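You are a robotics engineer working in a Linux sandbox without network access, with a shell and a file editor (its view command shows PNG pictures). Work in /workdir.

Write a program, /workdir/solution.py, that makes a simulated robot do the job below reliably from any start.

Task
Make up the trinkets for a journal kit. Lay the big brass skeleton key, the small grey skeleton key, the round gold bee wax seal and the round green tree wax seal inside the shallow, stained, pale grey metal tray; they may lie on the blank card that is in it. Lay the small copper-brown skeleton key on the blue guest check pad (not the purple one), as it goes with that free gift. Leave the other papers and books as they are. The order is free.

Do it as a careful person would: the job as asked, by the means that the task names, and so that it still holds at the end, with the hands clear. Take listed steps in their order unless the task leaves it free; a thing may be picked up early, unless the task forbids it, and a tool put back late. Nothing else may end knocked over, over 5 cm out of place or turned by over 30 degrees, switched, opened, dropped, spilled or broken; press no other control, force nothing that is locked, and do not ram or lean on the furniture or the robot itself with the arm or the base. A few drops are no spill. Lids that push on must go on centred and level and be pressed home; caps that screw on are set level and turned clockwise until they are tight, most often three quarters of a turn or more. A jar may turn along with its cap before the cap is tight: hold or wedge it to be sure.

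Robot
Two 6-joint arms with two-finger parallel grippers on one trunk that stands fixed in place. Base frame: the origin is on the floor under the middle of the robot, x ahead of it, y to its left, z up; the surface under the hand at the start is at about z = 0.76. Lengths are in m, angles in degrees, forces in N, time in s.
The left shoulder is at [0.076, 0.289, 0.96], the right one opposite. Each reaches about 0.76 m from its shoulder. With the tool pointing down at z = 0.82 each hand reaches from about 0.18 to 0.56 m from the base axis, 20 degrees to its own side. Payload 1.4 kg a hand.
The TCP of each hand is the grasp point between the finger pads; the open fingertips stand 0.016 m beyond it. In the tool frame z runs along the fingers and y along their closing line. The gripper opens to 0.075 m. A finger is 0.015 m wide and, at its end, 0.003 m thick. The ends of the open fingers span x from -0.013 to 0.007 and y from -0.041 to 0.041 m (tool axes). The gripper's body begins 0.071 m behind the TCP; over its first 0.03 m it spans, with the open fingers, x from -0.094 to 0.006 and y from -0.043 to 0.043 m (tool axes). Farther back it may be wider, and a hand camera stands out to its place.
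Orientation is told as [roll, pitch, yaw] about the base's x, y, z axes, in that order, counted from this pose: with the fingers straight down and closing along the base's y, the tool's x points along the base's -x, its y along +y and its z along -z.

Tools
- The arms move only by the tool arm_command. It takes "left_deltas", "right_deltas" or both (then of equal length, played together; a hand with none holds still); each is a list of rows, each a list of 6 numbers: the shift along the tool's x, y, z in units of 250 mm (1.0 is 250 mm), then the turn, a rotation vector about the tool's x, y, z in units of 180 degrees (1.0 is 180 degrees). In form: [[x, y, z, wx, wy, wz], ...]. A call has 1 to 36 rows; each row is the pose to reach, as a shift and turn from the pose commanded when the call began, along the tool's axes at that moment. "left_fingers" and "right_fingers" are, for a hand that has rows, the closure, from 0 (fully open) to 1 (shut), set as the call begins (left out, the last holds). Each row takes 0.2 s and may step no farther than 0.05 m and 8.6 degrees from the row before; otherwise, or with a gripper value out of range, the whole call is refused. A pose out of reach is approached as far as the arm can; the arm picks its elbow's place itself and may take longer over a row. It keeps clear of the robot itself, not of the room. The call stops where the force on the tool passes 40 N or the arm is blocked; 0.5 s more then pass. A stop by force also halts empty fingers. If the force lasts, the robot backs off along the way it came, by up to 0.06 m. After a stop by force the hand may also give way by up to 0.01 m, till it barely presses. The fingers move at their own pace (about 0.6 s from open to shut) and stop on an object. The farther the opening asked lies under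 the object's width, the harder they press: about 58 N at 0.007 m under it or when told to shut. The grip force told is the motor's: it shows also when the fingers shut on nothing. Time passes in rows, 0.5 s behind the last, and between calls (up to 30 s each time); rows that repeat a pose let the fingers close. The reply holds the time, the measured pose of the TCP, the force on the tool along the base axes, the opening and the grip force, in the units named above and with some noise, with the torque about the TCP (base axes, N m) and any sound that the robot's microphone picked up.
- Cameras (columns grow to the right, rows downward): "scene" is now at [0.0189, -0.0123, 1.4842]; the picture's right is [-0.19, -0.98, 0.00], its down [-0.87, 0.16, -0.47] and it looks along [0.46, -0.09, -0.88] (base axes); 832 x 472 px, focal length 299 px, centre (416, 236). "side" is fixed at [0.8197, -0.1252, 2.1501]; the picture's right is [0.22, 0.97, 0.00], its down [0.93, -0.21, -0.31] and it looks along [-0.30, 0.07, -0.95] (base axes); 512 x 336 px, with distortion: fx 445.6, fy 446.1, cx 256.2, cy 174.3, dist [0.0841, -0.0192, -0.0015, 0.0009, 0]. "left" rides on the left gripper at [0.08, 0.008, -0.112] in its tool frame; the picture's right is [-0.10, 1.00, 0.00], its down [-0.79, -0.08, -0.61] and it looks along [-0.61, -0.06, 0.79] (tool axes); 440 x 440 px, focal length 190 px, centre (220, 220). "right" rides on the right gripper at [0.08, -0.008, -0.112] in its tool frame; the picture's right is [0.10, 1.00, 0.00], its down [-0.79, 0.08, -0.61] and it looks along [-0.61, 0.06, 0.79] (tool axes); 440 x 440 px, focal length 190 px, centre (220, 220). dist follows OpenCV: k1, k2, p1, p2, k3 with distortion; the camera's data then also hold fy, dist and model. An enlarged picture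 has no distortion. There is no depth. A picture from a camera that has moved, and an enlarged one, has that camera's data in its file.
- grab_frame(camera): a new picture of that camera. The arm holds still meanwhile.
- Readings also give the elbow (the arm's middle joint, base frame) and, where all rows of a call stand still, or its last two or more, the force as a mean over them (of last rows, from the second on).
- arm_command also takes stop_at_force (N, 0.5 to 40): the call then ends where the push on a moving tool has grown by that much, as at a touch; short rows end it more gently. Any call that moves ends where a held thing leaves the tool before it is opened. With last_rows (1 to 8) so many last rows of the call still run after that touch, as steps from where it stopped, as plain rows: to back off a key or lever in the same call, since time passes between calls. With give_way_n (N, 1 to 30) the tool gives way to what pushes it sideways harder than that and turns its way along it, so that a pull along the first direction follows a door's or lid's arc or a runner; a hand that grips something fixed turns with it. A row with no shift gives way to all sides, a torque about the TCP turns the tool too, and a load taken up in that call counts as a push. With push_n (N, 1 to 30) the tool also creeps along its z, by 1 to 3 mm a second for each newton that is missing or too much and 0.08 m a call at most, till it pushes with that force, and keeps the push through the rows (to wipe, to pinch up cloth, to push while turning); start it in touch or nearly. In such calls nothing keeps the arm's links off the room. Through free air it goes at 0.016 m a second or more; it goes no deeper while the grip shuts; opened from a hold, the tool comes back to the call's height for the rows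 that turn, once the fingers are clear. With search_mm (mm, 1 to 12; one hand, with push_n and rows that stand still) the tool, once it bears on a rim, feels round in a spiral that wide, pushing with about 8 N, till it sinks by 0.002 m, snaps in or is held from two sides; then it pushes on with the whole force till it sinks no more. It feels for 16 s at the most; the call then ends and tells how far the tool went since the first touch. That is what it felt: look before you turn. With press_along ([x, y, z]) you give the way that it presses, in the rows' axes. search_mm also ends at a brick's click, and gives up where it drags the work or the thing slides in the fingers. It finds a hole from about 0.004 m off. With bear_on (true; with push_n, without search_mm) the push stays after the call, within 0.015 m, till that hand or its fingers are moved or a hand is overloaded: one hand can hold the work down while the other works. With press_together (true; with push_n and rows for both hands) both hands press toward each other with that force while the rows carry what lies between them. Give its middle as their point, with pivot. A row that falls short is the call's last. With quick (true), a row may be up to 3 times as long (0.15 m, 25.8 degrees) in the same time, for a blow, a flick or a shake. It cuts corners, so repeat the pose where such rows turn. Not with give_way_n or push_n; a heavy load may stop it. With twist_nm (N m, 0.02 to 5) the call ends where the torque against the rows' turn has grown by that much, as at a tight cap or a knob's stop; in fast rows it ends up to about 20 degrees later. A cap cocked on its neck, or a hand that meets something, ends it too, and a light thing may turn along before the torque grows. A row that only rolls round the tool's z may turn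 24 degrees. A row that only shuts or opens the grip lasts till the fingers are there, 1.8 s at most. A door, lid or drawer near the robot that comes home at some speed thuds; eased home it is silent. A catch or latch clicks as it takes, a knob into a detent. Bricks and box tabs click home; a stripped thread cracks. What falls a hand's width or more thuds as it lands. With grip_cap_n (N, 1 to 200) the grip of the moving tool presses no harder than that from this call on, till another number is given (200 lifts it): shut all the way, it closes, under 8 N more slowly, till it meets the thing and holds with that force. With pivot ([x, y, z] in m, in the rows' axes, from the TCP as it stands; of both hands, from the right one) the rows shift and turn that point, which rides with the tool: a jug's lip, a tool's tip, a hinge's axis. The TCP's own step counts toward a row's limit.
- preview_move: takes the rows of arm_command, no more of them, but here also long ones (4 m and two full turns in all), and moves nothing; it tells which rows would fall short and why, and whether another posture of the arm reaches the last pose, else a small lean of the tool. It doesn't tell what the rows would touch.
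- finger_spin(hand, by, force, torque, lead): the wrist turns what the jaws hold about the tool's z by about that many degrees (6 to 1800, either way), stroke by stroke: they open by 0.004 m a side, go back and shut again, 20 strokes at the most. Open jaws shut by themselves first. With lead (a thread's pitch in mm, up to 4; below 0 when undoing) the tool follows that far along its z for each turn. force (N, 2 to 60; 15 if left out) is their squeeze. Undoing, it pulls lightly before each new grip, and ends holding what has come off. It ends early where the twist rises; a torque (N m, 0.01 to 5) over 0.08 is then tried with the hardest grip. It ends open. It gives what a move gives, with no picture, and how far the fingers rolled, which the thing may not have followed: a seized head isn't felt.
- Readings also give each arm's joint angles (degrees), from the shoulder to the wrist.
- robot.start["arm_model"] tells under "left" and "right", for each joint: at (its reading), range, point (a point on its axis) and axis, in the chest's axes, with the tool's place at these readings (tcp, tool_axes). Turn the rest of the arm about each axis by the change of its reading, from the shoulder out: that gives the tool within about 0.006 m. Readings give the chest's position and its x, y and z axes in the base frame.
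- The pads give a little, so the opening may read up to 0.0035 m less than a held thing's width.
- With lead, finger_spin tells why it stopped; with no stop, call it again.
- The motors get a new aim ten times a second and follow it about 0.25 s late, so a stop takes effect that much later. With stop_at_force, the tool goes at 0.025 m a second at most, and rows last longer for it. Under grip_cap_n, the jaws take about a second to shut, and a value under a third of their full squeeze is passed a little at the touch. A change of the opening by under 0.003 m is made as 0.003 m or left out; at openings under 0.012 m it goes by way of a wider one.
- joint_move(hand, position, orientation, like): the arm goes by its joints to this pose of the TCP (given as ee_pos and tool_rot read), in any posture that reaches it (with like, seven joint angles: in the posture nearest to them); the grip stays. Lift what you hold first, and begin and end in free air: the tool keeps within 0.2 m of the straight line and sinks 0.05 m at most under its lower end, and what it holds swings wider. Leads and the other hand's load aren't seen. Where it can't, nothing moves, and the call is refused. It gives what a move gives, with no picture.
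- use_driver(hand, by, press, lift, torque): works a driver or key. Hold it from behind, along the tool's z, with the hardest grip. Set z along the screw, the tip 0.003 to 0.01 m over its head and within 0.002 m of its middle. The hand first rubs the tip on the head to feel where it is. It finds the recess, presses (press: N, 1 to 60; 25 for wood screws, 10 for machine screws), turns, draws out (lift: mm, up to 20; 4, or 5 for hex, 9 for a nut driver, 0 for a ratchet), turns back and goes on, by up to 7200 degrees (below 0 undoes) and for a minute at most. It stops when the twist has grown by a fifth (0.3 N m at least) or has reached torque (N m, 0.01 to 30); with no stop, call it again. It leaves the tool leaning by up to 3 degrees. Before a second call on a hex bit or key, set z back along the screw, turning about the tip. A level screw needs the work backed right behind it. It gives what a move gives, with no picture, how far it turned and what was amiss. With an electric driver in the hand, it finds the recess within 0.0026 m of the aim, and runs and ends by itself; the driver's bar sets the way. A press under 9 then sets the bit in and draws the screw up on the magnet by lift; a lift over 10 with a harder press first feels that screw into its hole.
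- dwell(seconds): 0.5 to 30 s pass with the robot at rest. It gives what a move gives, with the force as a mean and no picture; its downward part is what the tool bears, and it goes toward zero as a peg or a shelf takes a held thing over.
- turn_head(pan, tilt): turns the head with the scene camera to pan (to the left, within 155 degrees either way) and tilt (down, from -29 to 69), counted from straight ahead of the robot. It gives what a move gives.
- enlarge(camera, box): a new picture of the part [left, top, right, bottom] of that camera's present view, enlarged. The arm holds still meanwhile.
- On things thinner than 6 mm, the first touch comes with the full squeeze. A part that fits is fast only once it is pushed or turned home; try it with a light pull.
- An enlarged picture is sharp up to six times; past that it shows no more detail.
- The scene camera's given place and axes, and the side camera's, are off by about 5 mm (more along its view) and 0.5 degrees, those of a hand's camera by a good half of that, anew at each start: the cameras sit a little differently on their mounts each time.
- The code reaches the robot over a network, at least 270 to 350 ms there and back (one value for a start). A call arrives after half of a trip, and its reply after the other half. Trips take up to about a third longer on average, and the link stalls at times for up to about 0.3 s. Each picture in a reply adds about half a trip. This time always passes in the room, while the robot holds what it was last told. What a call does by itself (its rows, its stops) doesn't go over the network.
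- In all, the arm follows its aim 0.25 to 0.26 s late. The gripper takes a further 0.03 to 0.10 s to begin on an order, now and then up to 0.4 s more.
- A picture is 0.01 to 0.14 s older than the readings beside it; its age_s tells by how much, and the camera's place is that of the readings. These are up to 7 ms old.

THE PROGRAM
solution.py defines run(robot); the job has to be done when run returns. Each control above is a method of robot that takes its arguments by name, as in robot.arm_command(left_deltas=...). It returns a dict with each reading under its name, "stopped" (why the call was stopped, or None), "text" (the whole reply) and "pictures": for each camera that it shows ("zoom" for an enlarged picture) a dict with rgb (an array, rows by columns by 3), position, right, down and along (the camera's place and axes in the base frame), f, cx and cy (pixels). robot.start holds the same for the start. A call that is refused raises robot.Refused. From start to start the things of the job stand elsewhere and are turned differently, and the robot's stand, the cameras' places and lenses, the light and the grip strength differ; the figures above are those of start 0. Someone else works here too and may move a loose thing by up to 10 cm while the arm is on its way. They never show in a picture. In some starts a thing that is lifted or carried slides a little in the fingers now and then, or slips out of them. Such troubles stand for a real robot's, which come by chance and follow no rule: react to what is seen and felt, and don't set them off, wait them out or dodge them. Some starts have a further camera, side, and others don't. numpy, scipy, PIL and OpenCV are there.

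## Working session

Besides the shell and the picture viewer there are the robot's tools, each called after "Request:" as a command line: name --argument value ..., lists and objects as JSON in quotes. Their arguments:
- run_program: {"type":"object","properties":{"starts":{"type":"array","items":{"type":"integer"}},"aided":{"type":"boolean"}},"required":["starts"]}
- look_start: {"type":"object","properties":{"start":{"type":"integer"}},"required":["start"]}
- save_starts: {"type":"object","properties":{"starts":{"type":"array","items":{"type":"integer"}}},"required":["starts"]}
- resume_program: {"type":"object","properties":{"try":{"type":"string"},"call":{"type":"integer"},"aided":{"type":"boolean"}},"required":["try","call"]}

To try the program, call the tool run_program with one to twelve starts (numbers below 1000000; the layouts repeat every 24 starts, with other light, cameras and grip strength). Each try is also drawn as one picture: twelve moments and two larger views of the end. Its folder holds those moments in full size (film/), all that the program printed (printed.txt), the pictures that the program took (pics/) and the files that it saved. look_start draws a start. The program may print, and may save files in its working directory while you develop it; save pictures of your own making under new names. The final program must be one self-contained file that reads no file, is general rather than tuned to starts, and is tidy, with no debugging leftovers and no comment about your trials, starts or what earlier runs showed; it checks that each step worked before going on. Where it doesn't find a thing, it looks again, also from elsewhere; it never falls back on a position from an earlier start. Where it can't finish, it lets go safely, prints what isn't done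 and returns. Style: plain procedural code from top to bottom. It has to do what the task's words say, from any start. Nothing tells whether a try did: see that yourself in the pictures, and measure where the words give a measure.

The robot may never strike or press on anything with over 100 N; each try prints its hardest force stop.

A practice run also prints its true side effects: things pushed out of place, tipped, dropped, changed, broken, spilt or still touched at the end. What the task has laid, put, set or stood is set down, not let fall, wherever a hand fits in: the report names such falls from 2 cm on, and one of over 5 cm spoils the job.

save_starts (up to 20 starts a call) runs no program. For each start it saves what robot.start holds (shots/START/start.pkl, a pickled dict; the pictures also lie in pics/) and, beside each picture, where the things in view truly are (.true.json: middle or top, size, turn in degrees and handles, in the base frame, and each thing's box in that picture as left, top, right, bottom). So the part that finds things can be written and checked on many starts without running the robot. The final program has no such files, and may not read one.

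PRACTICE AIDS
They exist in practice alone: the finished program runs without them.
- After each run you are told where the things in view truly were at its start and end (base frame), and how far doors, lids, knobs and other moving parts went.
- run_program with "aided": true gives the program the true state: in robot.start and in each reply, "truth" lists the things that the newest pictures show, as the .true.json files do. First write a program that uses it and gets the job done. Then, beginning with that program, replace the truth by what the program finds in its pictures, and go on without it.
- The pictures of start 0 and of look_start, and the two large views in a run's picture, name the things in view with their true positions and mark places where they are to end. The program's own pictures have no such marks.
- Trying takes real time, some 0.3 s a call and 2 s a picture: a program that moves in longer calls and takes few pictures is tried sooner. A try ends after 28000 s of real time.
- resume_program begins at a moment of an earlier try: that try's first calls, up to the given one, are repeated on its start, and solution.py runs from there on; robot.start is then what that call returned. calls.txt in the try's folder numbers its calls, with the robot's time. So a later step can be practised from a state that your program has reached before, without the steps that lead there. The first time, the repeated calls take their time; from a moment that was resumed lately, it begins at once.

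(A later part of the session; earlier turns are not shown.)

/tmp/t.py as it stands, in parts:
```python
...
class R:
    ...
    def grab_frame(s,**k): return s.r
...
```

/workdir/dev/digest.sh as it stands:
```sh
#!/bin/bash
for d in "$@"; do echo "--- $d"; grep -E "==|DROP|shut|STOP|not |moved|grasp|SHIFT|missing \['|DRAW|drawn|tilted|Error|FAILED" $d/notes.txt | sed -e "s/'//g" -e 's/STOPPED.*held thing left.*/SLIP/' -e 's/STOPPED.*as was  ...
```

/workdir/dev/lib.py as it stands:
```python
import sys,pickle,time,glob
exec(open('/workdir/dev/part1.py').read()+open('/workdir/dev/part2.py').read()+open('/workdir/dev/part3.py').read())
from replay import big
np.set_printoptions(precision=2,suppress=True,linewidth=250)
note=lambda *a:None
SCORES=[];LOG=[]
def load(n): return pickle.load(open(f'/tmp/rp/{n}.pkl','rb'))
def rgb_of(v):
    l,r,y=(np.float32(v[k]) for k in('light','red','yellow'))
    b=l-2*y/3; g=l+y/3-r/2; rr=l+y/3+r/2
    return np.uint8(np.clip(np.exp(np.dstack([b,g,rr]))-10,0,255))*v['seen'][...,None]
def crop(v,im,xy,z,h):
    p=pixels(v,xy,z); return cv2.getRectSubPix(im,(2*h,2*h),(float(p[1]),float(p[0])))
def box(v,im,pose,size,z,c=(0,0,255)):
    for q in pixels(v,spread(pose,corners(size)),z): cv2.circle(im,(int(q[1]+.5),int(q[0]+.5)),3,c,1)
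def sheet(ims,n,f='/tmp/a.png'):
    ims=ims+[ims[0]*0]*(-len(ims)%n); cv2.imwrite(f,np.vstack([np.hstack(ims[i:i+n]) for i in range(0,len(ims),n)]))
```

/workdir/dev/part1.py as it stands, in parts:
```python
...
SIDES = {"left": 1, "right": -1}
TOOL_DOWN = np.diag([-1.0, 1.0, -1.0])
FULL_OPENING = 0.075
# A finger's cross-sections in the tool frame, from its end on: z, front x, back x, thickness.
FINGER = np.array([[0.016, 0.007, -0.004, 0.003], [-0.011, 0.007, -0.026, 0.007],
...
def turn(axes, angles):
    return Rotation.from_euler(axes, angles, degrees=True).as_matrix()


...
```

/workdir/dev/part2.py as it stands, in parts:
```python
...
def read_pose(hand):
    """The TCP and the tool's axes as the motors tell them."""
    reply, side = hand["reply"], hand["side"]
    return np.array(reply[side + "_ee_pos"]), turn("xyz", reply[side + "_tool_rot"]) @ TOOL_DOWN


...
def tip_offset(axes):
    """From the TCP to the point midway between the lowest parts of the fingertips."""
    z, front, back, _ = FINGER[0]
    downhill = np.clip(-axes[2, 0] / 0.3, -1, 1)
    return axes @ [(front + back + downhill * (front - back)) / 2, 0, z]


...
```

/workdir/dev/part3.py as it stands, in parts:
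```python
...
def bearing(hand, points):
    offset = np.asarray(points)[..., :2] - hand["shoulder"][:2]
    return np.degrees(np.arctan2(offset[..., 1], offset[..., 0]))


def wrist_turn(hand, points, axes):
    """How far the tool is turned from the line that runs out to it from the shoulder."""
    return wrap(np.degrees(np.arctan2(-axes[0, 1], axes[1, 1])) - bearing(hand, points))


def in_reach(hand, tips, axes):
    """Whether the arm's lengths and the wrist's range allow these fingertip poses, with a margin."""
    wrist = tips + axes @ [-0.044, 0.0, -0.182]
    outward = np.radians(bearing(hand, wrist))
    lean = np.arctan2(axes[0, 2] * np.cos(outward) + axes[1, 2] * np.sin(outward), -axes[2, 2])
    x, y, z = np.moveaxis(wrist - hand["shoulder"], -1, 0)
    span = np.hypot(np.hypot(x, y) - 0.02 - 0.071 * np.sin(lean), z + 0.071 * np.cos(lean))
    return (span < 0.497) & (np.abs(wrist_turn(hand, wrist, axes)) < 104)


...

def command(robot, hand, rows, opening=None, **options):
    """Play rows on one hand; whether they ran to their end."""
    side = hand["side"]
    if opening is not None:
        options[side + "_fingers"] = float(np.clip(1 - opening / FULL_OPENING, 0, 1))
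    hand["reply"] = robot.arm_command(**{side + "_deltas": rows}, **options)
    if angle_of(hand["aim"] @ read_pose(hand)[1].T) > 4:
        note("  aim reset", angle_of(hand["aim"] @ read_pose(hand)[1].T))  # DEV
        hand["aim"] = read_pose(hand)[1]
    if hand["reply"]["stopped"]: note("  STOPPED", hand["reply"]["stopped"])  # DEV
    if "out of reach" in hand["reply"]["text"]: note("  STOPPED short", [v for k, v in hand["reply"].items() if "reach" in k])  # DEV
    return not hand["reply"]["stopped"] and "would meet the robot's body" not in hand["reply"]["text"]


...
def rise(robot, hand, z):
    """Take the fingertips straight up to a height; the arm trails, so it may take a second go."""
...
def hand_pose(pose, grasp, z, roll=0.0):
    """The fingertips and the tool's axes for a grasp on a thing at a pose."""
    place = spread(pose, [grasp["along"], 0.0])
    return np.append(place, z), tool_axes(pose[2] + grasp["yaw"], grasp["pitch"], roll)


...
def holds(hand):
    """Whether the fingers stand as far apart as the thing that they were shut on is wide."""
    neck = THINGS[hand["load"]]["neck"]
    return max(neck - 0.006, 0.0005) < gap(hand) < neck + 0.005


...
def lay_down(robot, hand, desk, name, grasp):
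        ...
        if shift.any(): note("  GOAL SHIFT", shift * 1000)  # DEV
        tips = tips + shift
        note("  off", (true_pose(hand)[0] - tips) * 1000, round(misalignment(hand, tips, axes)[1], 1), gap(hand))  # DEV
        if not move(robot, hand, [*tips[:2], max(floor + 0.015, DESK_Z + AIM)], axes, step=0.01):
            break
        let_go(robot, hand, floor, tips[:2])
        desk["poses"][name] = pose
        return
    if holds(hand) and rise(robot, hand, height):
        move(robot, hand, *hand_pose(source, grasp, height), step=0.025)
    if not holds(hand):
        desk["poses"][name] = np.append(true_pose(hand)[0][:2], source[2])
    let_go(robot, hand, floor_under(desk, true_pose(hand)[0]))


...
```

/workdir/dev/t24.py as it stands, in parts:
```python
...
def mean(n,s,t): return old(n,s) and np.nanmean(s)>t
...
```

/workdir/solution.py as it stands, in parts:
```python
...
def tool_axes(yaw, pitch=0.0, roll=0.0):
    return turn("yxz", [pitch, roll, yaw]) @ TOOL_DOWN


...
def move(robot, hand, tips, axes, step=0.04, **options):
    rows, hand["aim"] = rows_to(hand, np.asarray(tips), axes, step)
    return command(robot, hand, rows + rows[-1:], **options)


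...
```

```bash
cd /workdir/dev; cat > mkexp.py <<'E'
import pickle,sys
L=pickle.load(open('/workdir/runs/019_start12016/log.pkl','rb'))
rows=L[104][1]['left_deltas']
open('/workdir/solution.py','w').write(f'''
import numpy as np
ROWS={rows!r}
def show(robot,r):
    print(r["time_s"],r["left_ee_pos"],r["left_tool_rot"],r["left_force"],r["left_joint angles"],r["stopped"])
    t=robot.grab_frame(camera="scene").get("truth")
    print([x for x in t if "tray" in str(x)] if not isinstance(t,dict) else {{k:v for k,v in t.items() if "tray" in k}})
def run(robot):
    rows=np.array(ROWS)
    {sys.argv[1]}
''')
E
python mkexp.py 'show(robot,robot.arm_command(left_deltas=rows.tolist()))'
```

```text
(no output)
```

Request:
resume_program --try "019_start12016" --call 103 --aided true

```text
start 12016: the program ran to its end; ended at 188 s after 2 calls; force stops 0; side effects: wax seal green is still touched; picture: runs/020_start12016/film.png
truly, at the start (base frame, m): brass skeleton key middle [0.451, 0.343, 0.765], turned 90.0 degrees; dyeing tray top [0.312, -0.086, 0.762], turned -174.0 degrees; bee wax seal middle [0.324, 0.303, 0.762], turned -29.0 degrees; tree wax seal middle [0.33, 0.22, 0.762], turned 1.0 degrees; small skeleton key middle [0.455, -0.235, 0.763], turned -32.0 degrees; small skeleton key middle [0.302, -0.246, 0.762], turned 49.0 degrees; guest check pad middle [0.63, -0.247, 0.771], turned -126.0 degrees; dyeing tray middle [0.312, -0.086, 0.767], turned -174.0 degrees; blank dyeing card middle [0.312, -0.086, 0.762], turned -171.0 degrees; top check of the blue pad middle [0.625, -0.244, 0.774], turned to -0.0 degrees (shut 0.0, open 170.0); sleigh envelope middle [0.604, -0.024, 0.765], turned -113.0 degrees; top check of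 the purple pad middle [0.633, -0.243, 0.767], turned to -0.0 degrees (shut 0.0, open 170.0); guest check pad middle [0.638, -0.245, 0.764], turned -115.0 degrees; teddy bear envelope middle [0.643, -0.032, 0.765], turned -113.0 degrees; black album cover middle [0.576, -0.381, 0.771], turned to -0.0 degrees (shut 0.0, open 178.0); black album middle [0.576, -0.384, 0.766], turned 88.0 degrees
truly, at the end (base frame, m): brass skeleton key middle [0.321, -0.068, 0.768], turned -175.0 degrees; dyeing tray top [0.312, -0.086, 0.762], turned -174.0 degrees; bee wax seal middle [0.294, -0.124, 0.764], turned -26.0 degrees; tree wax seal middle [0.329, 0.214, 0.798], turned 1.0 degrees; small skeleton key middle [0.455, -0.235, 0.763], turned -32.0 degrees; small skeleton key middle [0.302, -0.246, 0.762], turned 49.0 degrees; guest check pad middle [0.63, -0.247, 0.771], turned -126.0 degrees; dyeing tray middle [0.312, -0.086, 0.767], turned -174.0 degrees; blank dyeing card middle [0.312, -0.086, 0.762], turned -171.0 degrees; manila tag card middle [0.624, 0.116, 0.767], turned -80.0 degrees; grey receipt card middle [0.624, 0.063, 0.768], turned -92.0 degrees; postage stamp middle [0.656, 0.091, 0.77], turned -125.0 degrees; postage stamp middle [0.671, 0.1, 0.77], turned -63.0 degrees; postage stamp middle [0.661, 0.068, 0.771], turned -111.0 degrees; vellum stamp envelope middle [0.673, 0.085, 0.771], turned -97.0 degrees; sleigh envelope middle [0.604, -0.024, 0.765], turned -113.0 degrees
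truly, parts that move: top check of the blue pad turns from 0 (shut) to 170 (open) degrees: -0 at the start, -0 to -0 on the way, -0 at the end; top check of the purple pad turns from 0 (shut) to 170 (open) degrees: -0 at the start, -0 to -0 on the way, -0 at the end; black album cover turns from 0 (shut) to 178 (open) degrees: -0 at the start, -0 to -0 on the way, -0 at the end; red diamond book cover turns from 0 (shut) to 178 (open) degrees: -0 at the start, -0 to -0 on the way, -0 at the end
187.8 [0.3305, 0.216, 0.8131] [-2.2, 3.9, -14.0] [3.1, -1.0, -1.7] [15.6, 26.5, 0.0, 112.7, 44.6, 87.7, 1.6] None
[{'name': 'dyeing tray', 'top': [0.312, -0.086, 0.762], 'size': [0.236, 0.176], 'yaw': -174.0}, {'name': 'dyeing tray', 'centre': [0.312, -0.086, 0.767], 'size': [0.24, 0.18, 0.014], 'yaw': -174.0, 'tilt': 0, 'foot_top_z': [0.76, 0.774]}]
```

```bash
cd /workdir/dev; python mkexp.py 'show(robot,robot.dwell(seconds=0.5))'
```

```text
(no output)
```

Request:
resume_program --try "019_start12016" --call 104 --aided true

```text
start 12016: the program ran to its end; ended at 190 s after 2 calls; force stops 0; side effects: dye tray was pushed out of place; wax seal green is still touched; picture: runs/021_start12016/film.png
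truly, at the start (base frame, m): brass skeleton key middle [0.451, 0.343, 0.765], turned 90.0 degrees; dyeing tray top [0.312, -0.086, 0.762], turned -174.0 degrees; bee wax seal middle [0.324, 0.303, 0.762], turned -29.0 degrees; tree wax seal middle [0.33, 0.22, 0.762], turned 1.0 degrees; small skeleton key middle [0.455, -0.235, 0.763], turned -32.0 degrees; small skeleton key middle [0.302, -0.246, 0.762], turned 49.0 degrees; guest check pad middle [0.63, -0.247, 0.771], turned -126.0 degrees; dyeing tray middle [0.312, -0.086, 0.767], turned -174.0 degrees; blank dyeing card middle [0.312, -0.086, 0.762], turned -171.0 degrees; top check of the blue pad middle [0.625, -0.244, 0.774], turned to -0.0 degrees (shut 0.0, open 170.0); sleigh envelope middle [0.604, -0.024, 0.765], turned -113.0 degrees; top check of the purple pad middle [0.633, -0.243, 0.767], turned to -0.0 degrees (shut 0.0, open 170.0); guest check pad middle [0.638, -0.245, 0.764], turned -115.0 degrees; teddy bear envelope middle [0.643, -0.032, 0.765], turned -113.0 degrees; black album cover middle [0.576, -0.381, 0.771], turned to -0.0 degrees (shut 0.0, open 178.0); black album middle [0.576, -0.384, 0.766], turned 88.0 degrees
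truly, at the end (base frame, m): brass skeleton key middle [0.316, 0.006, 0.768], turned -167.0 degrees; dyeing tray top [0.309, -0.012, 0.762], turned -166.0 degrees; bee wax seal middle [0.296, -0.053, 0.764], turned -19.0 degrees; tree wax seal middle [0.329, 0.213, 0.798], turned 1.0 degrees; small skeleton key middle [0.455, -0.235, 0.763], turned -32.0 degrees; small skeleton key middle [0.302, -0.246, 0.762], turned 49.0 degrees; guest check pad middle [0.63, -0.247, 0.771], turned -126.0 degrees; dyeing tray middle [0.309, -0.012, 0.767], turned -166.0 degrees; blank dyeing card middle [0.309, -0.013, 0.762], turned -164.0 degrees; manila tag card middle [0.624, 0.116, 0.767], turned -80.0 degrees; grey receipt card middle [0.624, 0.063, 0.768], turned -92.0 degrees; postage stamp middle [0.656, 0.091, 0.77], turned -125.0 degrees; postage stamp middle [0.671, 0.1, 0.77], turned -63.0 degrees; postage stamp middle [0.661, 0.068, 0.771], turned -111.0 degrees; vellum stamp envelope middle [0.673, 0.085, 0.771], turned -97.0 degrees; sleigh envelope middle [0.604, -0.024, 0.765], turned -113.0 degrees
truly, parts that move: top check of the blue pad turns from 0 (shut) to 170 (open) degrees: -0 at the start, -0 to -0 on the way, -0 at the end; top check of the purple pad turns from 0 (shut) to 170 (open) degrees: -0 at the start, -0 to -0 on the way, -0 at the end; black album cover turns from 0 (shut) to 178 (open) degrees: -0 at the start, -0 to -0 on the way, -0 at the end
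189.5 [0.3308, 0.216, 0.8127] [-2.5, 3.9, -13.8] [2.6, -1.3, -3.3] [15.5, 26.6, 0.0, 112.8, 44.5, 87.4, 1.6] None
[{'name': 'dyeing tray', 'top': [0.309, -0.012, 0.762], 'size': [0.236, 0.176], 'yaw': -166.0}, {'name': 'dyeing tray', 'centre': [0.309, -0.012, 0.767], 'size': [0.24, 0.18, 0.014], 'yaw': -166.0, 'tilt': 0, 'foot_top_z': [0.76, 0.774]}]
```

```bash
cd /workdir/runs; ls 020_start12016/film 021_start12016/film; tail -4 020_start12016/calls.txt;  tail -4 021_start12016/calls.txt; python - <<'E'
import pickle,numpy as np
L=pickle.load(open('/workdir/runs/019_start12016/log.pkl','rb'))
m=L[0][2]['arm_model']['left']
for k,v in m.items(): print(k,v)
E
```

```text
020_start12016/film:
00_0s.png
01_27s.png
02_40s.png
03_58s.png
04_69s.png
05_86s.png
06_99s.png
07_117s.png
08_133s.png
09_156s.png
10_174s.png
11_188s.png

021_start12016/film:
00_184s.png
01_184s.png
02_184s.png
03_190s.png
04_190s.png
05_190s.png
06_190s.png
07_190s.png
08_190s.png
09_190s.png
10_190s.png
11_190s.png
102 183.5 s arm_command
103 183.8 s grab_frame
104 187.8 s arm_command
105 188.1 s grab_frame
103 183.8 s grab_frame
104 188.2 s arm_command
105 189.5 s dwell
106 189.8 s grab_frame
at [-33.17, 24.62, 0.0, 85.66, 69.2, 90.7, -32.86]
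range [[-148.0, 173.0], [-88.0, 118.0], [0.0, 0.0], [2.0, 175.0], [-88.0, 88.0], [2.0, 178.0], [-118.0, 118.0]]
point [[0.06, 0.3, -0.0409], [0.0768, 0.3109, 0.0], [0.0768, 0.3109, 0.0], [0.1688, 0.3711, 0.24], [0.3786, 0.5082, 0.2113], [0.4122, 0.5302, 0.1377], [0.3792, 0.5091, 0.102]]
axis [[0.0, 0.0, -1.0], [-0.5471, 0.837, 0.0], [0.0, 0.0, 0.0], [-0.5471, 0.837, 0.0], [-0.5471, 0.837, 0.0], [0.837, 0.5471, 0.009], [-0.0009, -0.0151, 0.9999]]
slides [False, False, False, False, False, False, False]
tcp [0.3353, 0.5109, -0.029]
tool_axes [[-1.0, -0.0055, -0.001], [-0.0055, 0.9999, 0.0151], [0.0009, 0.0151, -0.9999]]
```

```bash
cd /workdir/dev; cat > t22.py <<'E'
from lib import *
import os,re
for run in sorted(glob.glob('/workdir/runs/01[3-9]*')):
    if not os.path.exists(run+'/log.pkl'): continue
    L=pickle.load(open(run+'/log.pkl','rb'))
    notes=open(run+'/notes.txt').read().split('\n')
    out=[]
    for ln in notes:
        m=re.match(r'\[(\d+)\]\s+(look|==)(.*)',ln)
        if not m: continue
        if m[2]=='==': name=m[3].split()[0]; continue
        i=int(m[1])-1
        side=L[i][1].get('camera')
        j=L[i-1][2].get(side+'_joint angles')
        if j and j[3]<50: out.append(f'{name[:4]} j4={j[3]:.0f} j5={j[4]:.0f} '+re.sub(r'\s+',' ',re.sub(r'^.*\) ','',m[3])).split(']')[0])
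    print(os.path.basename(run),' | '.join(out))
E
python t22.py
```

```text
013_start10 copp j4=49 j5=52 [ 0. -1.7 -1. 
013_start2 bee j4=44 j5=73 [-0.9 -0.9 2.4 | grey j4=49 j5=80 [-0.8 -1.4 2.5 | copp j4=50 j5=79 [-1.1 -1.6 2.3 | copp j4=42 j5=67 [-1.6 -1.8 0.4
013_start6 bras j4=49 j5=69 [-1.6 3.7 -1.4 | bee j4=46 j5=71 [-1. 3.5 -1.1
013_start7 bee j4=49 j5=69 [-0.7 1.1 0.1
013_start8 bras j4=48 j5=73 [-0.2 0.7 0.3
013_start9 copp j4=49 j5=71 [-0.5 0.9 -0.7
014_start10 copp j4=42 j5=56 [-0.1 -1.3 -1. 
014_start11 bras j4=44 j5=73 [-1. -0.9 3.1 | bee j4=39 j5=75 [-0.9 -0.7 3.2 | copp j4=46 j5=52 [ 1.7 0.4 -2.6
014_start2 bee j4=36 j5=77 [-0.9 -0.9 2.3 | copp j4=36 j5=69 [-1.3 -2.3 0.1
014_start4 copp j4=48 j5=70 [ 1.2 0.4 -2.2
014_start8 
015_start12000 
015_start1201 copp j4=40 j5=68 [-2.4 -2.2 -2. 
015_start3603 
015_start5405 bras j4=45 j5=69 [1.7 0.4 0.  | bee j4=46 j5=69 [ 1.6 0.5 -0.1 | copp j4=42 j5=55 [-2.5 -0.3 -3.4
015_start7206 bras j4=31 j5=79 [-1.1 3.5 -0.6 | bee j4=29 j5=80 [-0.6 3.8 -0.5 | tree j4=45 j5=64 [-0.7 3.1 -0.8
015_start9609 
017_start17 copp j4=37 j5=71 [-0.8 -3.3 -3.3
018_start17 copp j4=36 j5=72 [-1.3 -2.9 -3.8
018_start25 copp j4=46 j5=65 [-2.8 -1.9 -2.1
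018_start33 
018_start41 copp j4=19 j5=84 [-1.5 -7.2 -2.9
019_start12016 bee j4=35 j5=76 [-1.2 -3.2 -0.7 | tree j4=18 j5=87  FAILED | grey j4=47 j5=70 [-0.5 -0.7 4.3 | copp j4=45 j5=53 [-2.4 -1.6 3.2
019_start14402 bee j4=48 j5=72 [-1.2 -0.7 2.2 | grey j4=48 j5=70 [-0.6 -2.2 0.6 | copp j4=46 j5=65 [-1.4 -2.3 0.7
019_start16804 
019_start19207 copp j4=45 j5=53 [ 3.8 -0.2 -1.9
019_start21608 
019_start24010 bras j4=49 j5=67 [2.5 1.8 1.9 | copp j4=46 j5=52 [-0.5 -1.8 -0.9
019_start2412 tree j4=43 j5=73 [-0.2 -1.3 -1.2
019_start4813 
019_start7214 bee j4=50 j5=70 [-1. -2.5 1.7
019_start9615 
```

```bash
cd /workdir/dev; cp part3.py part3_v2.py; python - <<'E'
s=open('part3.py').read()
a=s.index('def in_reach('); b=s.index('def command(')
new='''def motor_pose(hand, tips, axes):
    """The TCP and the tool's axes that the motors tell when the fingertips are truly at a pose."""
    return tips - tip_offset(axes) - hand["shift"], hand["twist"].T @ axes


def elbow_bend(hand, position, axes):
    """How far the elbow is from straight at poses of the TCP."""
    wrist = position + axes @ WRIST
    outward = np.radians(bearing(hand, wrist))
    lean = np.arctan2(axes[0, 2] * np.cos(outward) + axes[1, 2] * np.sin(outward), -axes[2, 2])
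    x, y, z = np.moveaxis(wrist - hand["shoulder"], -1, 0)
    span = np.hypot(np.hypot(x, y) - 0.02 - 0.071 * np.sin(lean), z + 0.071 * np.cos(lean))
    return 2 * np.degrees(np.arccos(np.minimum(span / ARM_LENGTH, 1)))


def in_reach(hand, tips, axes):
    """Whether these fingertip poses leave the elbow bent and the wrist within its range."""
    position, axes = motor_pose(hand, tips, axes)
    swivel = wrist_turn(hand, position + axes @ WRIST, axes)
    return (elbow_bend(hand, position, axes) > 28) & (np.abs(swivel) < 104)


def rows_to(hand, tips, axes, step=0.04):
    """Rows that take a hand straight to a pose on the map, and the tool's axes that they end on.

    The rows lie closer where the elbow has far to turn, as the hand would else dip on the way.
    """
    here, now = read_pose(hand)
    there, end = motor_pose(hand, tips, axes)
    start = hand["aim"]
    end = start @ now.T @ end
    swing = (bearing(hand, there) + wrist_turn(hand, there, end)
             - bearing(hand, here) - wrist_turn(hand, here, start))
    lean = Rotation.from_matrix(turn("z", -swing) @ end @ start.T)

    def pose_at(share):
        return here + share * (there - here), turn("z", share * swing) @ (lean ** share).as_matrix() @ start

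    shares = np.linspace(0, 1, 21)
    even = max(np.linalg.norm(there - here) / step, (abs(swing) + np.degrees(lean.magnitude())) / 8, 0.1) / 20
    bends = np.abs(np.diff([elbow_bend(hand, *pose_at(share)) for share in shares]))
    extra = np.maximum(bends / 6 - even, 0)
    extra *= np.clip((34 - 20 * even) / (extra.sum() + 1e-6), 0, 1)
    counts = np.append(0, np.cumsum(even + extra))
    rows = []
    for count in np.linspace(0, counts[-1], min(int(counts[-1]) + 2, 36))[1:]:
        position, axes = pose_at(np.interp(count, counts, shares))
        spin = Rotation.from_matrix(start.T @ axes).as_rotvec(degrees=True)
        rows.append(np.append((position - here) @ start / 0.25, spin / 180).tolist())
    return rows, end


'''
open('part3.py','w').write(s[:a]+new+s[b:])
s=open('part1.py').read()
s=s.replace('''FULL_OPENING = 0.075
''','''WRIST = (-0.0425, 0.0, -0.166)  # From the TCP, in the tool frame.
ARM_LENGTH = 0.516  # Upper arm and forearm together.
FULL_OPENING = 0.075
''')
open('part1.py','w').write(s)
E
cat > t23.py <<'E'
from lib import *
import os
res=[]
for run in sorted(glob.glob('/workdir/runs/019*')):
    L=pickle.load(open(run+'/log.pkl','rb'))
    for side in SIDES:
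        fj=L[0][2]['arm_model'][side]['point'][0]
        hand=dict(side=side,shoulder=np.add(L[0][2]['chest position'],[*fj[:2],0]))
        for e in L:
            if e[0]=='arm_command':
                hand['reply']=e[2]; res.append((e[2][side+'_joint angles'][3],elbow_bend(hand,*read_pose(hand))))
res=np.array(res)
for lo,hi in ((0,25),(25,40),(40,50),(50,70),(70,100),(100,180)):
    m=(res[:,0]>=lo)&(res[:,0]<hi); d=res[m,0]-res[m,1]; print(lo,hi,m.sum(),d.mean(),d.std())
E
python t23.py
```

```text
0 25 2 10.86059910466588 0.8984689704909954
25 40 19 12.639577912212987 0.6362984841237391
40 50 46 13.248011242122825 0.6092605809359353
50 70 231 13.2765769011602 0.43786154740061434
70 100 1620 12.80485476145965 0.27596909909952044
100 180 440 13.129973402263145 0.2241343727754185
```

```bash
cd /workdir/dev; cat > mkexp2.py <<'E'
import pickle,sys,numpy as np
hand,desk,pic=pickle.load(open('/tmp/k12016.pkl','rb'))[103]
ver,d=sys.argv[1],float(sys.argv[2])
src=''.join(open(f).read() for f in('part1.py','part2.py',ver))
src='\n'.join(l for l in src.split('\n') if not l.endswith('# DEV'))
H={k:np.array(hand[k]).tolist() for k in('twist','shift','aim','shoulder')}
open('/workdir/solution.py','w').write(src+f'''
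def run(robot):
    hand={{k:np.array(v) for k,v in {H!r}.items()}}; hand["side"]="left"
    command(robot,hand,[[0,0,{d}/250*k/3,0,0,0] for k in (1,2,3,3)])
    print(hand["reply"]["left_ee_pos"],hand["reply"]["left_joint angles"])
    tips=np.array([0.3228,0.2325,0.7968]); axes=tool_axes(345)
    print(len(rows_to(hand,tips,axes,0.025)[0]))
    move(robot,hand,tips,axes,step=0.025)
    r=hand["reply"]; print(r["time_s"],r["left_ee_pos"],r["left_tool_rot"],r["left_finger_gap"],r["stopped"])
''')
E
python mkexp2.py part3_v2.py 15
```

```text
(no output)
```

Request:
resume_program --try "019_start12016" --call 103

```text
start 12016: the program ran to its end; ended at 190 s after 2 calls; force stops 0; side effects: dye tray was pushed out of place; wax seal green is still touched; picture: runs/022_start12016/film.png
truly, at the start (base frame, m): brass skeleton key middle [0.451, 0.343, 0.765], turned 90.0 degrees; dyeing tray top [0.312, -0.086, 0.762], turned -174.0 degrees; bee wax seal middle [0.324, 0.303, 0.762], turned -29.0 degrees; tree wax seal middle [0.33, 0.22, 0.762], turned 1.0 degrees; small skeleton key middle [0.455, -0.235, 0.763], turned -32.0 degrees; small skeleton key middle [0.302, -0.246, 0.762], turned 49.0 degrees; guest check pad middle [0.63, -0.247, 0.771], turned -126.0 degrees; dyeing tray middle [0.312, -0.086, 0.767], turned -174.0 degrees; blank dyeing card middle [0.312, -0.086, 0.762], turned -171.0 degrees; top check of the blue pad middle [0.625, -0.244, 0.774], turned to -0.0 degrees (shut 0.0, open 170.0); sleigh envelope middle [0.604, -0.024, 0.765], turned -113.0 degrees; top check of the purple pad middle [0.633, -0.243, 0.767], turned to -0.0 degrees (shut 0.0, open 170.0); guest check pad middle [0.638, -0.245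, 0.764], turned -115.0 degrees; teddy bear envelope middle [0.643, -0.032, 0.765], turned -113.0 degrees; black album cover middle [0.576, -0.381, 0.771], turned to -0.0 degrees (shut 0.0, open 178.0); black album middle [0.576, -0.384, 0.766], turned 88.0 degrees
truly, at the end (base frame, m): brass skeleton key middle [0.29, 0.074, 0.767], turned -163.0 degrees; dyeing tray top [0.31, 0.008, 0.762], turned -164.0 degrees; bee wax seal middle [0.293, -0.024, 0.764], turned -14.0 degrees; tree wax seal middle [0.324, 0.215, 0.79], turned 1.0 degrees; small skeleton key middle [0.455, -0.235, 0.763], turned -32.0 degrees; small skeleton key middle [0.302, -0.246, 0.762], turned 49.0 degrees; guest check pad middle [0.63, -0.247, 0.771], turned -126.0 degrees; blank dyeing card middle [0.302, 0.018, 0.762], turned -159.0 degrees; dyeing tray middle [0.31, 0.008, 0.767], turned -164.0 degrees; manila tag card middle [0.624, 0.116, 0.767], turned -80.0 degrees; grey receipt card middle [0.624, 0.063, 0.768], turned -92.0 degrees; postage stamp middle [0.656, 0.091, 0.77], turned -125.0 degrees; postage stamp middle [0.671, 0.1, 0.77], turned -63.0 degrees; postage stamp middle [0.661, 0.068, 0.771], turned -111.0 degrees; vellum stamp envelope middle [0.673, 0.085, 0.771], turned -97.0 degrees; sleigh envelope middle [0.604, -0.024, 0.765], turned -113.0 degrees
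truly, parts that move: top check of the blue pad turns from 0 (shut) to 170 (open) degrees: -0 at the start, -0 to -0 on the way, -0 at the end; top check of the purple pad turns from 0 (shut) to 170 (open) degrees: -0 at the start, -0 to -0 on the way, -0 at the end; black album cover turns from 0 (shut) to 178 (open) degrees: -0 at the start, -0 to -0 on the way, -0 at the end
[0.371, -0.1246, 0.8021] [48.0, 74.6, 0.0, 27.0, 79.8, 86.9, 93.8]
14
189.4 [0.3264, 0.2178, 0.8056] [-1.4, 5.1, -14.0] 0.0299 None
```

```bash
cd /workdir/dev; python mkexp2.py part3.py 15
```

```text
(no output)
```

Request:
resume_program --try "019_start12016" --call 103

```text
start 12016: the program ran to its end; ended at 191 s after 2 calls; force stops 0; side effects: wax seal green is still touched; picture: runs/023_start12016/film.png
truly, at the start (base frame, m): brass skeleton key middle [0.451, 0.343, 0.765], turned 90.0 degrees; dyeing tray top [0.312, -0.086, 0.762], turned -174.0 degrees; bee wax seal middle [0.324, 0.303, 0.762], turned -29.0 degrees; tree wax seal middle [0.33, 0.22, 0.762], turned 1.0 degrees; small skeleton key middle [0.455, -0.235, 0.763], turned -32.0 degrees; small skeleton key middle [0.302, -0.246, 0.762], turned 49.0 degrees; guest check pad middle [0.63, -0.247, 0.771], turned -126.0 degrees; dyeing tray middle [0.312, -0.086, 0.767], turned -174.0 degrees; blank dyeing card middle [0.312, -0.086, 0.762], turned -171.0 degrees; top check of the blue pad middle [0.625, -0.244, 0.774], turned to -0.0 degrees (shut 0.0, open 170.0); sleigh envelope middle [0.604, -0.024, 0.765], turned -113.0 degrees; top check of the purple pad middle [0.633, -0.243, 0.767], turned to -0.0 degrees (shut 0.0, open 170.0); guest check pad middle [0.638, -0.245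, 0.764], turned -115.0 degrees; teddy bear envelope middle [0.643, -0.032, 0.765], turned -113.0 degrees; black album cover middle [0.576, -0.381, 0.771], turned to -0.0 degrees (shut 0.0, open 178.0); black album middle [0.576, -0.384, 0.766], turned 88.0 degrees
truly, at the end (base frame, m): brass skeleton key middle [0.307, -0.036, 0.768], turned -160.0 degrees; dyeing tray top [0.312, -0.085, 0.762], turned -174.0 degrees; bee wax seal middle [0.295, -0.119, 0.764], turned -22.0 degrees; tree wax seal middle [0.325, 0.216, 0.787], turned 1.0 degrees; small skeleton key middle [0.455, -0.235, 0.763], turned -32.0 degrees; small skeleton key middle [0.302, -0.246, 0.762], turned 49.0 degrees; guest check pad middle [0.63, -0.247, 0.771], turned -126.0 degrees; blank dyeing card middle [0.311, -0.081, 0.762], turned -168.0 degrees; dyeing tray middle [0.312, -0.085, 0.767], turned -174.0 degrees; manila tag card middle [0.624, 0.116, 0.767], turned -80.0 degrees; grey receipt card middle [0.624, 0.063, 0.768], turned -92.0 degrees; postage stamp middle [0.656, 0.091, 0.77], turned -125.0 degrees; postage stamp middle [0.671, 0.1, 0.77], turned -63.0 degrees; postage stamp middle [0.661, 0.068, 0.771], turned -111.0 degrees; vellum stamp envelope middle [0.673, 0.085, 0.771], turned -97.0 degrees; sleigh envelope middle [0.604, -0.024, 0.765], turned -113.0 degrees
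truly, parts that move: top check of the blue pad turns from 0 (shut) to 170 (open) degrees: -0 at the start, -0 to -0 on the way, -0 at the end; top check of the purple pad turns from 0 (shut) to 170 (open) degrees: -0 at the start, -0 to -0 on the way, -0 at the end; black album cover turns from 0 (shut) to 178 (open) degrees: -0 at the start, -0 to -0 on the way, -0 at the end
[0.3713, -0.1251, 0.8049] [48.0, 74.0, 0.0, 27.6, 79.5, 86.9, 93.8]
19
190.4 [0.3269, 0.2188, 0.8025] [-1.3, 5.4, -14.0] 0.0299 None
```

```bash
cd /workdir/dev; sed -i 's/    tips=np.array(\[0.3228,0.2325,0.7968\]); axes=tool_axes(345)/    rise(robot,hand,true_pose(hand)[0][2]+0.008); print(hand["reply"]["left_ee_pos"])\n    tips=np.array([0.3228,0.2325,0.7868]); axes=tool_axes(345)/' mkexp2.py; python mkexp2.py part3.py 28; tail -12 ../solution.py
```

```text
    if not undone:
        print("Done: both seals and two keys lie in the tray, and the copper key lies on the blue pad.")

def run(robot):
    hand={k:np.array(v) for k,v in {'twist': [[0.9971250448857505, 0.012786730026793102, -0.07468697608560936], [-0.013301834083365589, 0.999891022492735, -0.006403463785467422], [0.07459695752246927, 0.007378527878587639, 0.9971864676452123]], 'shift': [-0.005968795595516607, 0.011473636995807918, 0.00218764218003209], 'aim': [[-0.693165765010564, -0.7178225971012074, -0.06520691150639497], [-0.7186656129027317, 0.6952214795280443, -0.013668622240730276], [0.0551448914085612, 0.03738734403110959, -0.9977781454100058]], 'shoulder': [0.06, 0.2999, 0.96]}.items()}; hand["side"]="left"
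    command(robot,hand,[[0,0,28.0/250*k/3,0,0,0] for k in (1,2,3,3)])
    print(hand["reply"]["left_ee_pos"],hand["reply"]["left_joint angles"])
    rise(robot,hand,true_pose(hand)[0][2]+0.008); print(hand["reply"]["left_ee_pos"])
    tips=np.array([0.3228,0.2325,0.7868]); axes=tool_axes(345)
    print(len(rows_to(hand,tips,axes,0.025)[0]))
    move(robot,hand,tips,axes,step=0.025)
    r=hand["reply"]; print(r["time_s"],r["left_ee_pos"],r["left_tool_rot"],r["left_finger_gap"],r["stopped"])
```

Request:
resume_program --try "019_start12016" --call 103

```text
start 12016: the program ran to its end; ended at 192 s after 3 calls; force stops 0; side effects: wax seal green is still touched; picture: runs/024_start12016/film.png
truly, at the start (base frame, m): brass skeleton key middle [0.451, 0.343, 0.765], turned 90.0 degrees; dyeing tray top [0.312, -0.086, 0.762], turned -174.0 degrees; bee wax seal middle [0.324, 0.303, 0.762], turned -29.0 degrees; tree wax seal middle [0.33, 0.22, 0.762], turned 1.0 degrees; small skeleton key middle [0.455, -0.235, 0.763], turned -32.0 degrees; small skeleton key middle [0.302, -0.246, 0.762], turned 49.0 degrees; guest check pad middle [0.63, -0.247, 0.771], turned -126.0 degrees; dyeing tray middle [0.312, -0.086, 0.767], turned -174.0 degrees; blank dyeing card middle [0.312, -0.086, 0.762], turned -171.0 degrees; top check of the blue pad middle [0.625, -0.244, 0.774], turned to -0.0 degrees (shut 0.0, open 170.0); sleigh envelope middle [0.604, -0.024, 0.765], turned -113.0 degrees; top check of the purple pad middle [0.633, -0.243, 0.767], turned to -0.0 degrees (shut 0.0, open 170.0); guest check pad middle [0.638, -0.245, 0.764], turned -115.0 degrees; teddy bear envelope middle [0.643, -0.032, 0.765], turned -113.0 degrees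; black album cover middle [0.576, -0.381, 0.771], turned to -0.0 degrees (shut 0.0, open 178.0); black album middle [0.576, -0.384, 0.766], turned 88.0 degrees
truly, at the end (base frame, m): brass skeleton key middle [0.3, -0.007, 0.767], turned -171.0 degrees; dyeing tray top [0.312, -0.076, 0.762], turned -172.0 degrees; bee wax seal middle [0.295, -0.102, 0.764], turned -18.0 degrees; tree wax seal middle [0.324, 0.215, 0.781], turned 1.0 degrees; small skeleton key middle [0.455, -0.235, 0.763], turned -32.0 degrees; small skeleton key middle [0.302, -0.246, 0.762], turned 49.0 degrees; guest check pad middle [0.63, -0.247, 0.771], turned -126.0 degrees; blank dyeing card middle [0.307, -0.061, 0.762], turned -163.0 degrees; dyeing tray middle [0.312, -0.076, 0.767], turned -172.0 degrees; manila tag card middle [0.624, 0.116, 0.767], turned -80.0 degrees; grey receipt card middle [0.624, 0.063, 0.768], turned -92.0 degrees; postage stamp middle [0.656, 0.091, 0.77], turned -125.0 degrees; postage stamp middle [0.671, 0.1, 0.77], turned -63.0 degrees; postage stamp middle [0.661, 0.068, 0.771], turned -111.0 degrees; sleigh envelope middle [0.604, -0.024, 0.765], turned -113.0 degrees; vellum stamp envelope middle [0.673, 0.085, 0.771], turned -97.0 degrees
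truly, parts that move: top check of the blue pad turns from 0 (shut) to 170 (open) degrees: -0 at the start, -0 to -0 on the way, -0 at the end; top check of the purple pad turns from 0 (shut) to 170 (open) degrees: -0 at the start, -0 to -0 on the way, -0 at the end; black album cover turns from 0 (shut) to 178 (open) degrees: -0 at the start, -0 to -0 on the way, -0 at the end
[0.3693, -0.1235, 0.792] [48.1, 72.7, 0.0, 33.1, 75.5, 86.9, 93.8]
[0.3702, -0.1243, 0.7984]
18
191.4 [0.3258, 0.2173, 0.7968] [-1.6, 5.1, -13.9] 0.0299 None
```

```bash
cd /workdir/dev; python - <<'E'
s=open('part3.py').read()
old='''    if holds(hand) and rise(robot, hand, height):
        move(robot, hand, *hand_pose(source, grasp, height), step=0.025)
'''
new='''    if holds(hand) and rise(robot, hand, height + 0.014):  # An arm sags as it draws back.
        move(robot, hand, *hand_pose(source, grasp, height + 0.008), step=0.025)
'''
assert old in s
open('part3.py','w').write(s.replace(old,new))
E
sed -i 's/rise(robot,hand,true_pose(hand)\[0\]\[2\]+0.008)/rise(robot,hand,0.8008)/; s/0.7868/0.7948/' mkexp2.py; python mkexp2.py part3.py 15; tail -6 ../solution.py
```

```text
    print(hand["reply"]["left_ee_pos"],hand["reply"]["left_joint angles"])
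    rise(robot,hand,0.8008); print(hand["reply"]["left_ee_pos"])
    tips=np.array([0.3228,0.2325,0.7948]); axes=tool_axes(345)
    print(len(rows_to(hand,tips,axes,0.025)[0]))
    move(robot,hand,tips,axes,step=0.025)
    r=hand["reply"]; print(r["time_s"],r["left_ee_pos"],r["left_tool_rot"],r["left_finger_gap"],r["stopped"])
```

Request:
resume_program --try "019_start12016" --call 103

```text
start 12016: the program ran to its end; ended at 192 s after 3 calls; force stops 0; side effects: wax seal green is still touched; picture: runs/025_start12016/film.png
truly, at the start (base frame, m): brass skeleton key middle [0.451, 0.343, 0.765], turned 90.0 degrees; dyeing tray top [0.312, -0.086, 0.762], turned -174.0 degrees; bee wax seal middle [0.324, 0.303, 0.762], turned -29.0 degrees; tree wax seal middle [0.33, 0.22, 0.762], turned 1.0 degrees; small skeleton key middle [0.455, -0.235, 0.763], turned -32.0 degrees; small skeleton key middle [0.302, -0.246, 0.762], turned 49.0 degrees; guest check pad middle [0.63, -0.247, 0.771], turned -126.0 degrees; dyeing tray middle [0.312, -0.086, 0.767], turned -174.0 degrees; blank dyeing card middle [0.312, -0.086, 0.762], turned -171.0 degrees; top check of the blue pad middle [0.625, -0.244, 0.774], turned to -0.0 degrees (shut 0.0, open 170.0); sleigh envelope middle [0.604, -0.024, 0.765], turned -113.0 degrees; top check of the purple pad middle [0.633, -0.243, 0.767], turned to -0.0 degrees (shut 0.0, open 170.0); guest check pad middle [0.638, -0.245, 0.764], turned -115.0 degrees; teddy bear envelope middle [0.643, -0.032, 0.765], turned -113.0 degrees; black album cover middle [0.576, -0.381, 0.771], turned to -0.0 degrees (shut 0.0, open 178.0); black album middle [0.576, -0.384, 0.766], turned 88.0 degrees
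truly, at the end (base frame, m): brass skeleton key middle [0.302, 0.015, 0.767], turned -170.0 degrees; dyeing tray top [0.314, -0.053, 0.762], turned -171.0 degrees; bee wax seal middle [0.301, -0.084, 0.764], turned -16.0 degrees; tree wax seal middle [0.325, 0.213, 0.792], turned 1.0 degrees; small skeleton key middle [0.455, -0.235, 0.763], turned -32.0 degrees; small skeleton key middle [0.302, -0.246, 0.762], turned 49.0 degrees; guest check pad middle [0.63, -0.247, 0.771], turned -126.0 degrees; blank dyeing card middle [0.312, -0.043, 0.762], turned -162.0 degrees; dyeing tray middle [0.314, -0.053, 0.767], turned -171.0 degrees; manila tag card middle [0.624, 0.116, 0.767], turned -80.0 degrees; grey receipt card middle [0.624, 0.063, 0.768], turned -92.0 degrees; postage stamp middle [0.656, 0.091, 0.77], turned -125.0 degrees; postage stamp middle [0.671, 0.1, 0.77], turned -63.0 degrees; postage stamp middle [0.661, 0.068, 0.771], turned -111.0 degrees; sleigh envelope middle [0.604, -0.024, 0.765], turned -113.0 degrees; vellum stamp envelope middle [0.673, 0.085, 0.771], turned -97.0 degrees
truly, parts that move: top check of the blue pad turns from 0 (shut) to 170 (open) degrees: -0 at the start, -0 to -0 on the way, -0 at the end; top check of the purple pad turns from 0 (shut) to 170 (open) degrees: -0 at the start, -0 to -0 on the way, -0 at the end; black album cover turns from 0 (shut) to 178 (open) degrees: -0 at the start, -0 to -0 on the way, -0 at the end
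[0.3713, -0.1251, 0.8049] [48.0, 74.0, 0.0, 27.6, 79.5, 86.9, 93.8]
[0.3699, -0.1223, 0.8108]
18
191.6 [0.3274, 0.2156, 0.8075] [-1.8, 4.5, -14.0] 0.0299 None
```

```bash
cd /workdir/dev; cat > mkexp3.py <<'E'
import pickle,sys,numpy as np
hand,desk,pic=pickle.load(open('/tmp/k12016.pkl','rb'))[103]
src=''.join(open(f).read() for f in('part1.py','part2.py','part3.py'))
src='\n'.join(l for l in src.split('\n') if not l.endswith('# DEV'))
H={k:np.array(hand[k]).tolist() for k in('twist','shift','aim','shoulder')}
open('/workdir/solution.py','w').write(src+f'''
def tell(robot,hand):
    r=hand["reply"]; t=robot.grab_frame(camera="left")["truth"]
    g=lambda n:[x.get("centre") for x in t if n in x["name"] and "centre" in x]
    print(r["left_ee_pos"],r["left_tool_rot"],r["left_joint angles"],g("tree"),g("brass"),r["stopped"])
def run(robot):
    hand={{k:np.array(v) for k,v in {H!r}.items()}}; hand["side"]="left"
    command(robot,hand,[[0.0]*6]); tell(robot,hand)
    tips=np.array([0.3228,0.2325,0.7968]); axes=tool_axes(345)
'''+sys.argv[1])
E
python mkexp3.py '    rows=np.array(rows_to(hand,tips,axes,0.025)[0])
    P=[(np.zeros(3),Rotation.identity())]+[(r[:3],Rotation.from_rotvec(r[3:]*180,degrees=True)) for r in rows]
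    for (p0,r0),(p1,r1) in list(zip(P,P[1:]))[:15]:
        row=[*r0.inv().apply(p1-p0),*((r0.inv()*r1).as_rotvec(degrees=True)/180)]
        hand["reply"]=robot.arm_command(left_deltas=[row]); tell(robot,hand)
'
```

```text
(no output)
```

Request:
resume_program --try "019_start12016" --call 103 --aided true

```text
start 12016: the program ran to its end; ended at 208 s after 32 calls; force stops 0; side effects: wax seal green is still touched; picture: runs/026_start12016/film.png
truly, at the start (base frame, m): brass skeleton key middle [0.451, 0.343, 0.765], turned 90.0 degrees; dyeing tray top [0.312, -0.086, 0.762], turned -174.0 degrees; bee wax seal middle [0.324, 0.303, 0.762], turned -29.0 degrees; tree wax seal middle [0.33, 0.22, 0.762], turned 1.0 degrees; small skeleton key middle [0.455, -0.235, 0.763], turned -32.0 degrees; small skeleton key middle [0.302, -0.246, 0.762], turned 49.0 degrees; guest check pad middle [0.63, -0.247, 0.771], turned -126.0 degrees; dyeing tray middle [0.312, -0.086, 0.767], turned -174.0 degrees; blank dyeing card middle [0.312, -0.086, 0.762], turned -171.0 degrees; top check of the blue pad middle [0.625, -0.244, 0.774], turned to -0.0 degrees (shut 0.0, open 170.0); sleigh envelope middle [0.604, -0.024, 0.765], turned -113.0 degrees; top check of the purple pad middle [0.633, -0.243, 0.767], turned to -0.0 degrees (shut 0.0, open 170.0); guest check pad middle [0.638, -0.245, 0.764], turned -115.0 degrees; teddy bear envelope middle [0.643, -0.032, 0.765], turned -113.0 degrees; black album cover middle [0.576, -0.381, 0.771], turned to -0.0 degrees (shut 0.0, open 178.0); black album middle [0.576, -0.384, 0.766], turned 88.0 degrees
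truly, at the end (base frame, m): brass skeleton key middle [0.321, -0.068, 0.768], turned -175.0 degrees; dyeing tray top [0.312, -0.086, 0.762], turned -174.0 degrees; bee wax seal middle [0.294, -0.124, 0.764], turned -26.0 degrees; tree wax seal middle [0.335, 0.14, 0.8], turned 13.0 degrees; small skeleton key middle [0.455, -0.235, 0.763], turned -32.0 degrees; small skeleton key middle [0.302, -0.246, 0.762], turned 49.0 degrees; guest check pad middle [0.63, -0.247, 0.771], turned -126.0 degrees; dyeing tray middle [0.312, -0.086, 0.767], turned -174.0 degrees; blank dyeing card middle [0.312, -0.086, 0.762], turned -171.0 degrees; manila tag card middle [0.624, 0.116, 0.767], turned -80.0 degrees; grey receipt card middle [0.624, 0.063, 0.768], turned -92.0 degrees; sleigh envelope middle [0.604, -0.024, 0.765], turned -113.0 degrees; postage stamp middle [0.656, 0.091, 0.77], turned -125.0 degrees; postage stamp middle [0.661, 0.068, 0.771], turned -111.0 degrees; postage stamp middle [0.671, 0.1, 0.77], turned -63.0 degrees; vellum stamp envelope middle [0.673, 0.085, 0.771], turned -97.0 degrees
truly, parts that move: top check of the blue pad turns from 0 (shut) to 170 (open) degrees: -0 at the start, -0 to -0 on the way, -0 at the end; top check of the purple pad turns from 0 (shut) to 170 (open) degrees: -0 at the start, -0 to -0 on the way, -0 at the end; black album cover turns from 0 (shut) to 178 (open) degrees: -0 at the start, -0 to -0 on the way, -0 at the end
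[0.3689, -0.1219, 0.8043] [3.1, 2.9, 45.9] [48.0, 79.0, 0.0, 17.6, 86.3, 86.9, 93.8] [[0.363, -0.13, 0.788]] [[0.321, -0.068, 0.768]] None
[0.3705, -0.1205, 0.8162] [0.9, 3.0, 45.0] [47.8, 70.4, 0.0, 32.1, 78.2, 86.9, 92.7] [[0.35, -0.114, 0.789]] [[0.321, -0.068, 0.768]] None
[0.3662, -0.1124, 0.8145] [1.9, 3.0, 43.6] [47.5, 68.5, 0.0, 36.2, 77.1, 87.0, 91.0] [[0.358, -0.122, 0.798]] [[0.321, -0.068, 0.768]] None
[0.3634, -0.0985, 0.8072] [3.0, 3.2, 41.8] [46.7, 65.9, 0.0, 43.3, 73.9, 86.9, 88.3] [[0.356, -0.108, 0.79]] [[0.321, -0.068, 0.768]] None
[0.3633, -0.0897, 0.8082] [2.5, 3.3, 39.7] [46.0, 63.2, 0.0, 48.2, 71.3, 86.9, 85.6] [[0.356, -0.1, 0.791]] [[0.321, -0.068, 0.768]] None
[0.3613, -0.0757, 0.8093] [2.4, 3.4, 37.5] [45.0, 59.9, 0.0, 54.4, 68.6, 87.0, 82.3] [[0.354, -0.086, 0.792]] [[0.321, -0.068, 0.768]] None
[0.3595, -0.0589, 0.8091] [2.1, 3.6, 34.5] [43.8, 56.5, 0.0, 61.0, 65.4, 86.9, 78.1] [[0.353, -0.068, 0.792]] [[0.321, -0.068, 0.768]] None
[0.358, -0.0407, 0.8099] [1.9, 3.5, 31.5] [42.4, 53.3, 0.0, 66.8, 62.7, 87.1, 73.7] [[0.352, -0.05, 0.793]] [[0.321, -0.068, 0.768]] None
[0.3548, -0.019, 0.8107] [1.6, 3.8, 27.9] [40.7, 49.7, 0.0, 73.3, 59.8, 87.1, 68.5] [[0.349, -0.028, 0.794]] [[0.321, -0.068, 0.768]] None
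[0.3532, 0.0022, 0.8117] [1.2, 3.7, 23.8] [39.0, 46.7, 0.0, 78.6, 57.5, 87.3, 62.7] [[0.348, -0.006, 0.795]] [[0.321, -0.068, 0.768]] None
[0.3509, 0.0257, 0.8127] [0.6, 3.6, 19.5] [37.0, 43.3, 0.0, 84.4, 54.7, 87.3, 56.3] [[0.346, 0.018, 0.796]] [[0.321, -0.068, 0.768]] None
[0.3478, 0.0487, 0.8136] [0.4, 3.7, 15.3] [35.0, 40.6, 0.0, 88.9, 53.1, 87.5, 50.2] [[0.343, 0.041, 0.797]] [[0.321, -0.068, 0.768]] None
[0.3456, 0.0727, 0.8138] [0.2, 3.8, 11.1] [32.6, 38.2, 0.0, 93.2, 51.5, 87.5, 43.6] [[0.342, 0.066, 0.798]] [[0.321, -0.068, 0.768]] None
[0.3437, 0.0971, 0.814] [-0.1, 4.0, 6.8] [30.1, 36.0, 0.0, 97.0, 50.2, 87.5, 36.8] [[0.34, 0.091, 0.798]] [[0.321, -0.068, 0.768]] None
[0.3411, 0.1199, 0.8152] [-0.6, 3.8, 2.7] [27.6, 33.5, 0.0, 100.8, 48.7, 87.6, 30.3] [[0.338, 0.114, 0.799]] [[0.321, -0.068, 0.768]] None
[0.3377, 0.1448, 0.816] [-1.0, 3.9, -1.5] [24.8, 31.1, 0.0, 104.5, 47.6, 87.6, 23.3] [[0.335, 0.14, 0.8]] [[0.321, -0.068, 0.768]] None
```

```bash
cd /workdir/dev; python mkexp3.py '    rows=np.array(rows_to(hand,tips,axes,0.025)[0])
    P=[(np.zeros(3),Rotation.identity())]+[(r[:3],Rotation.from_rotvec(r[3:]*180,degrees=True)) for r in rows]
    for (p0,r0),(p1,r1) in list(zip(P,P[1:]))[:3]:
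        row=[*r0.inv().apply(p1-p0),*((r0.inv()*r1).as_rotvec(degrees=True)/180)]
        hand["reply"]=robot.arm_command(left_deltas=[row]*3)
        hand["aim"]=hand["aim"]@(r0.inv()*r1).as_matrix()
    tell(robot,hand)
    tips[2]=0.7948
    move(robot,hand,tips,axes,step=0.025); tell(robot,hand)
'
```

```text
(no output)
```

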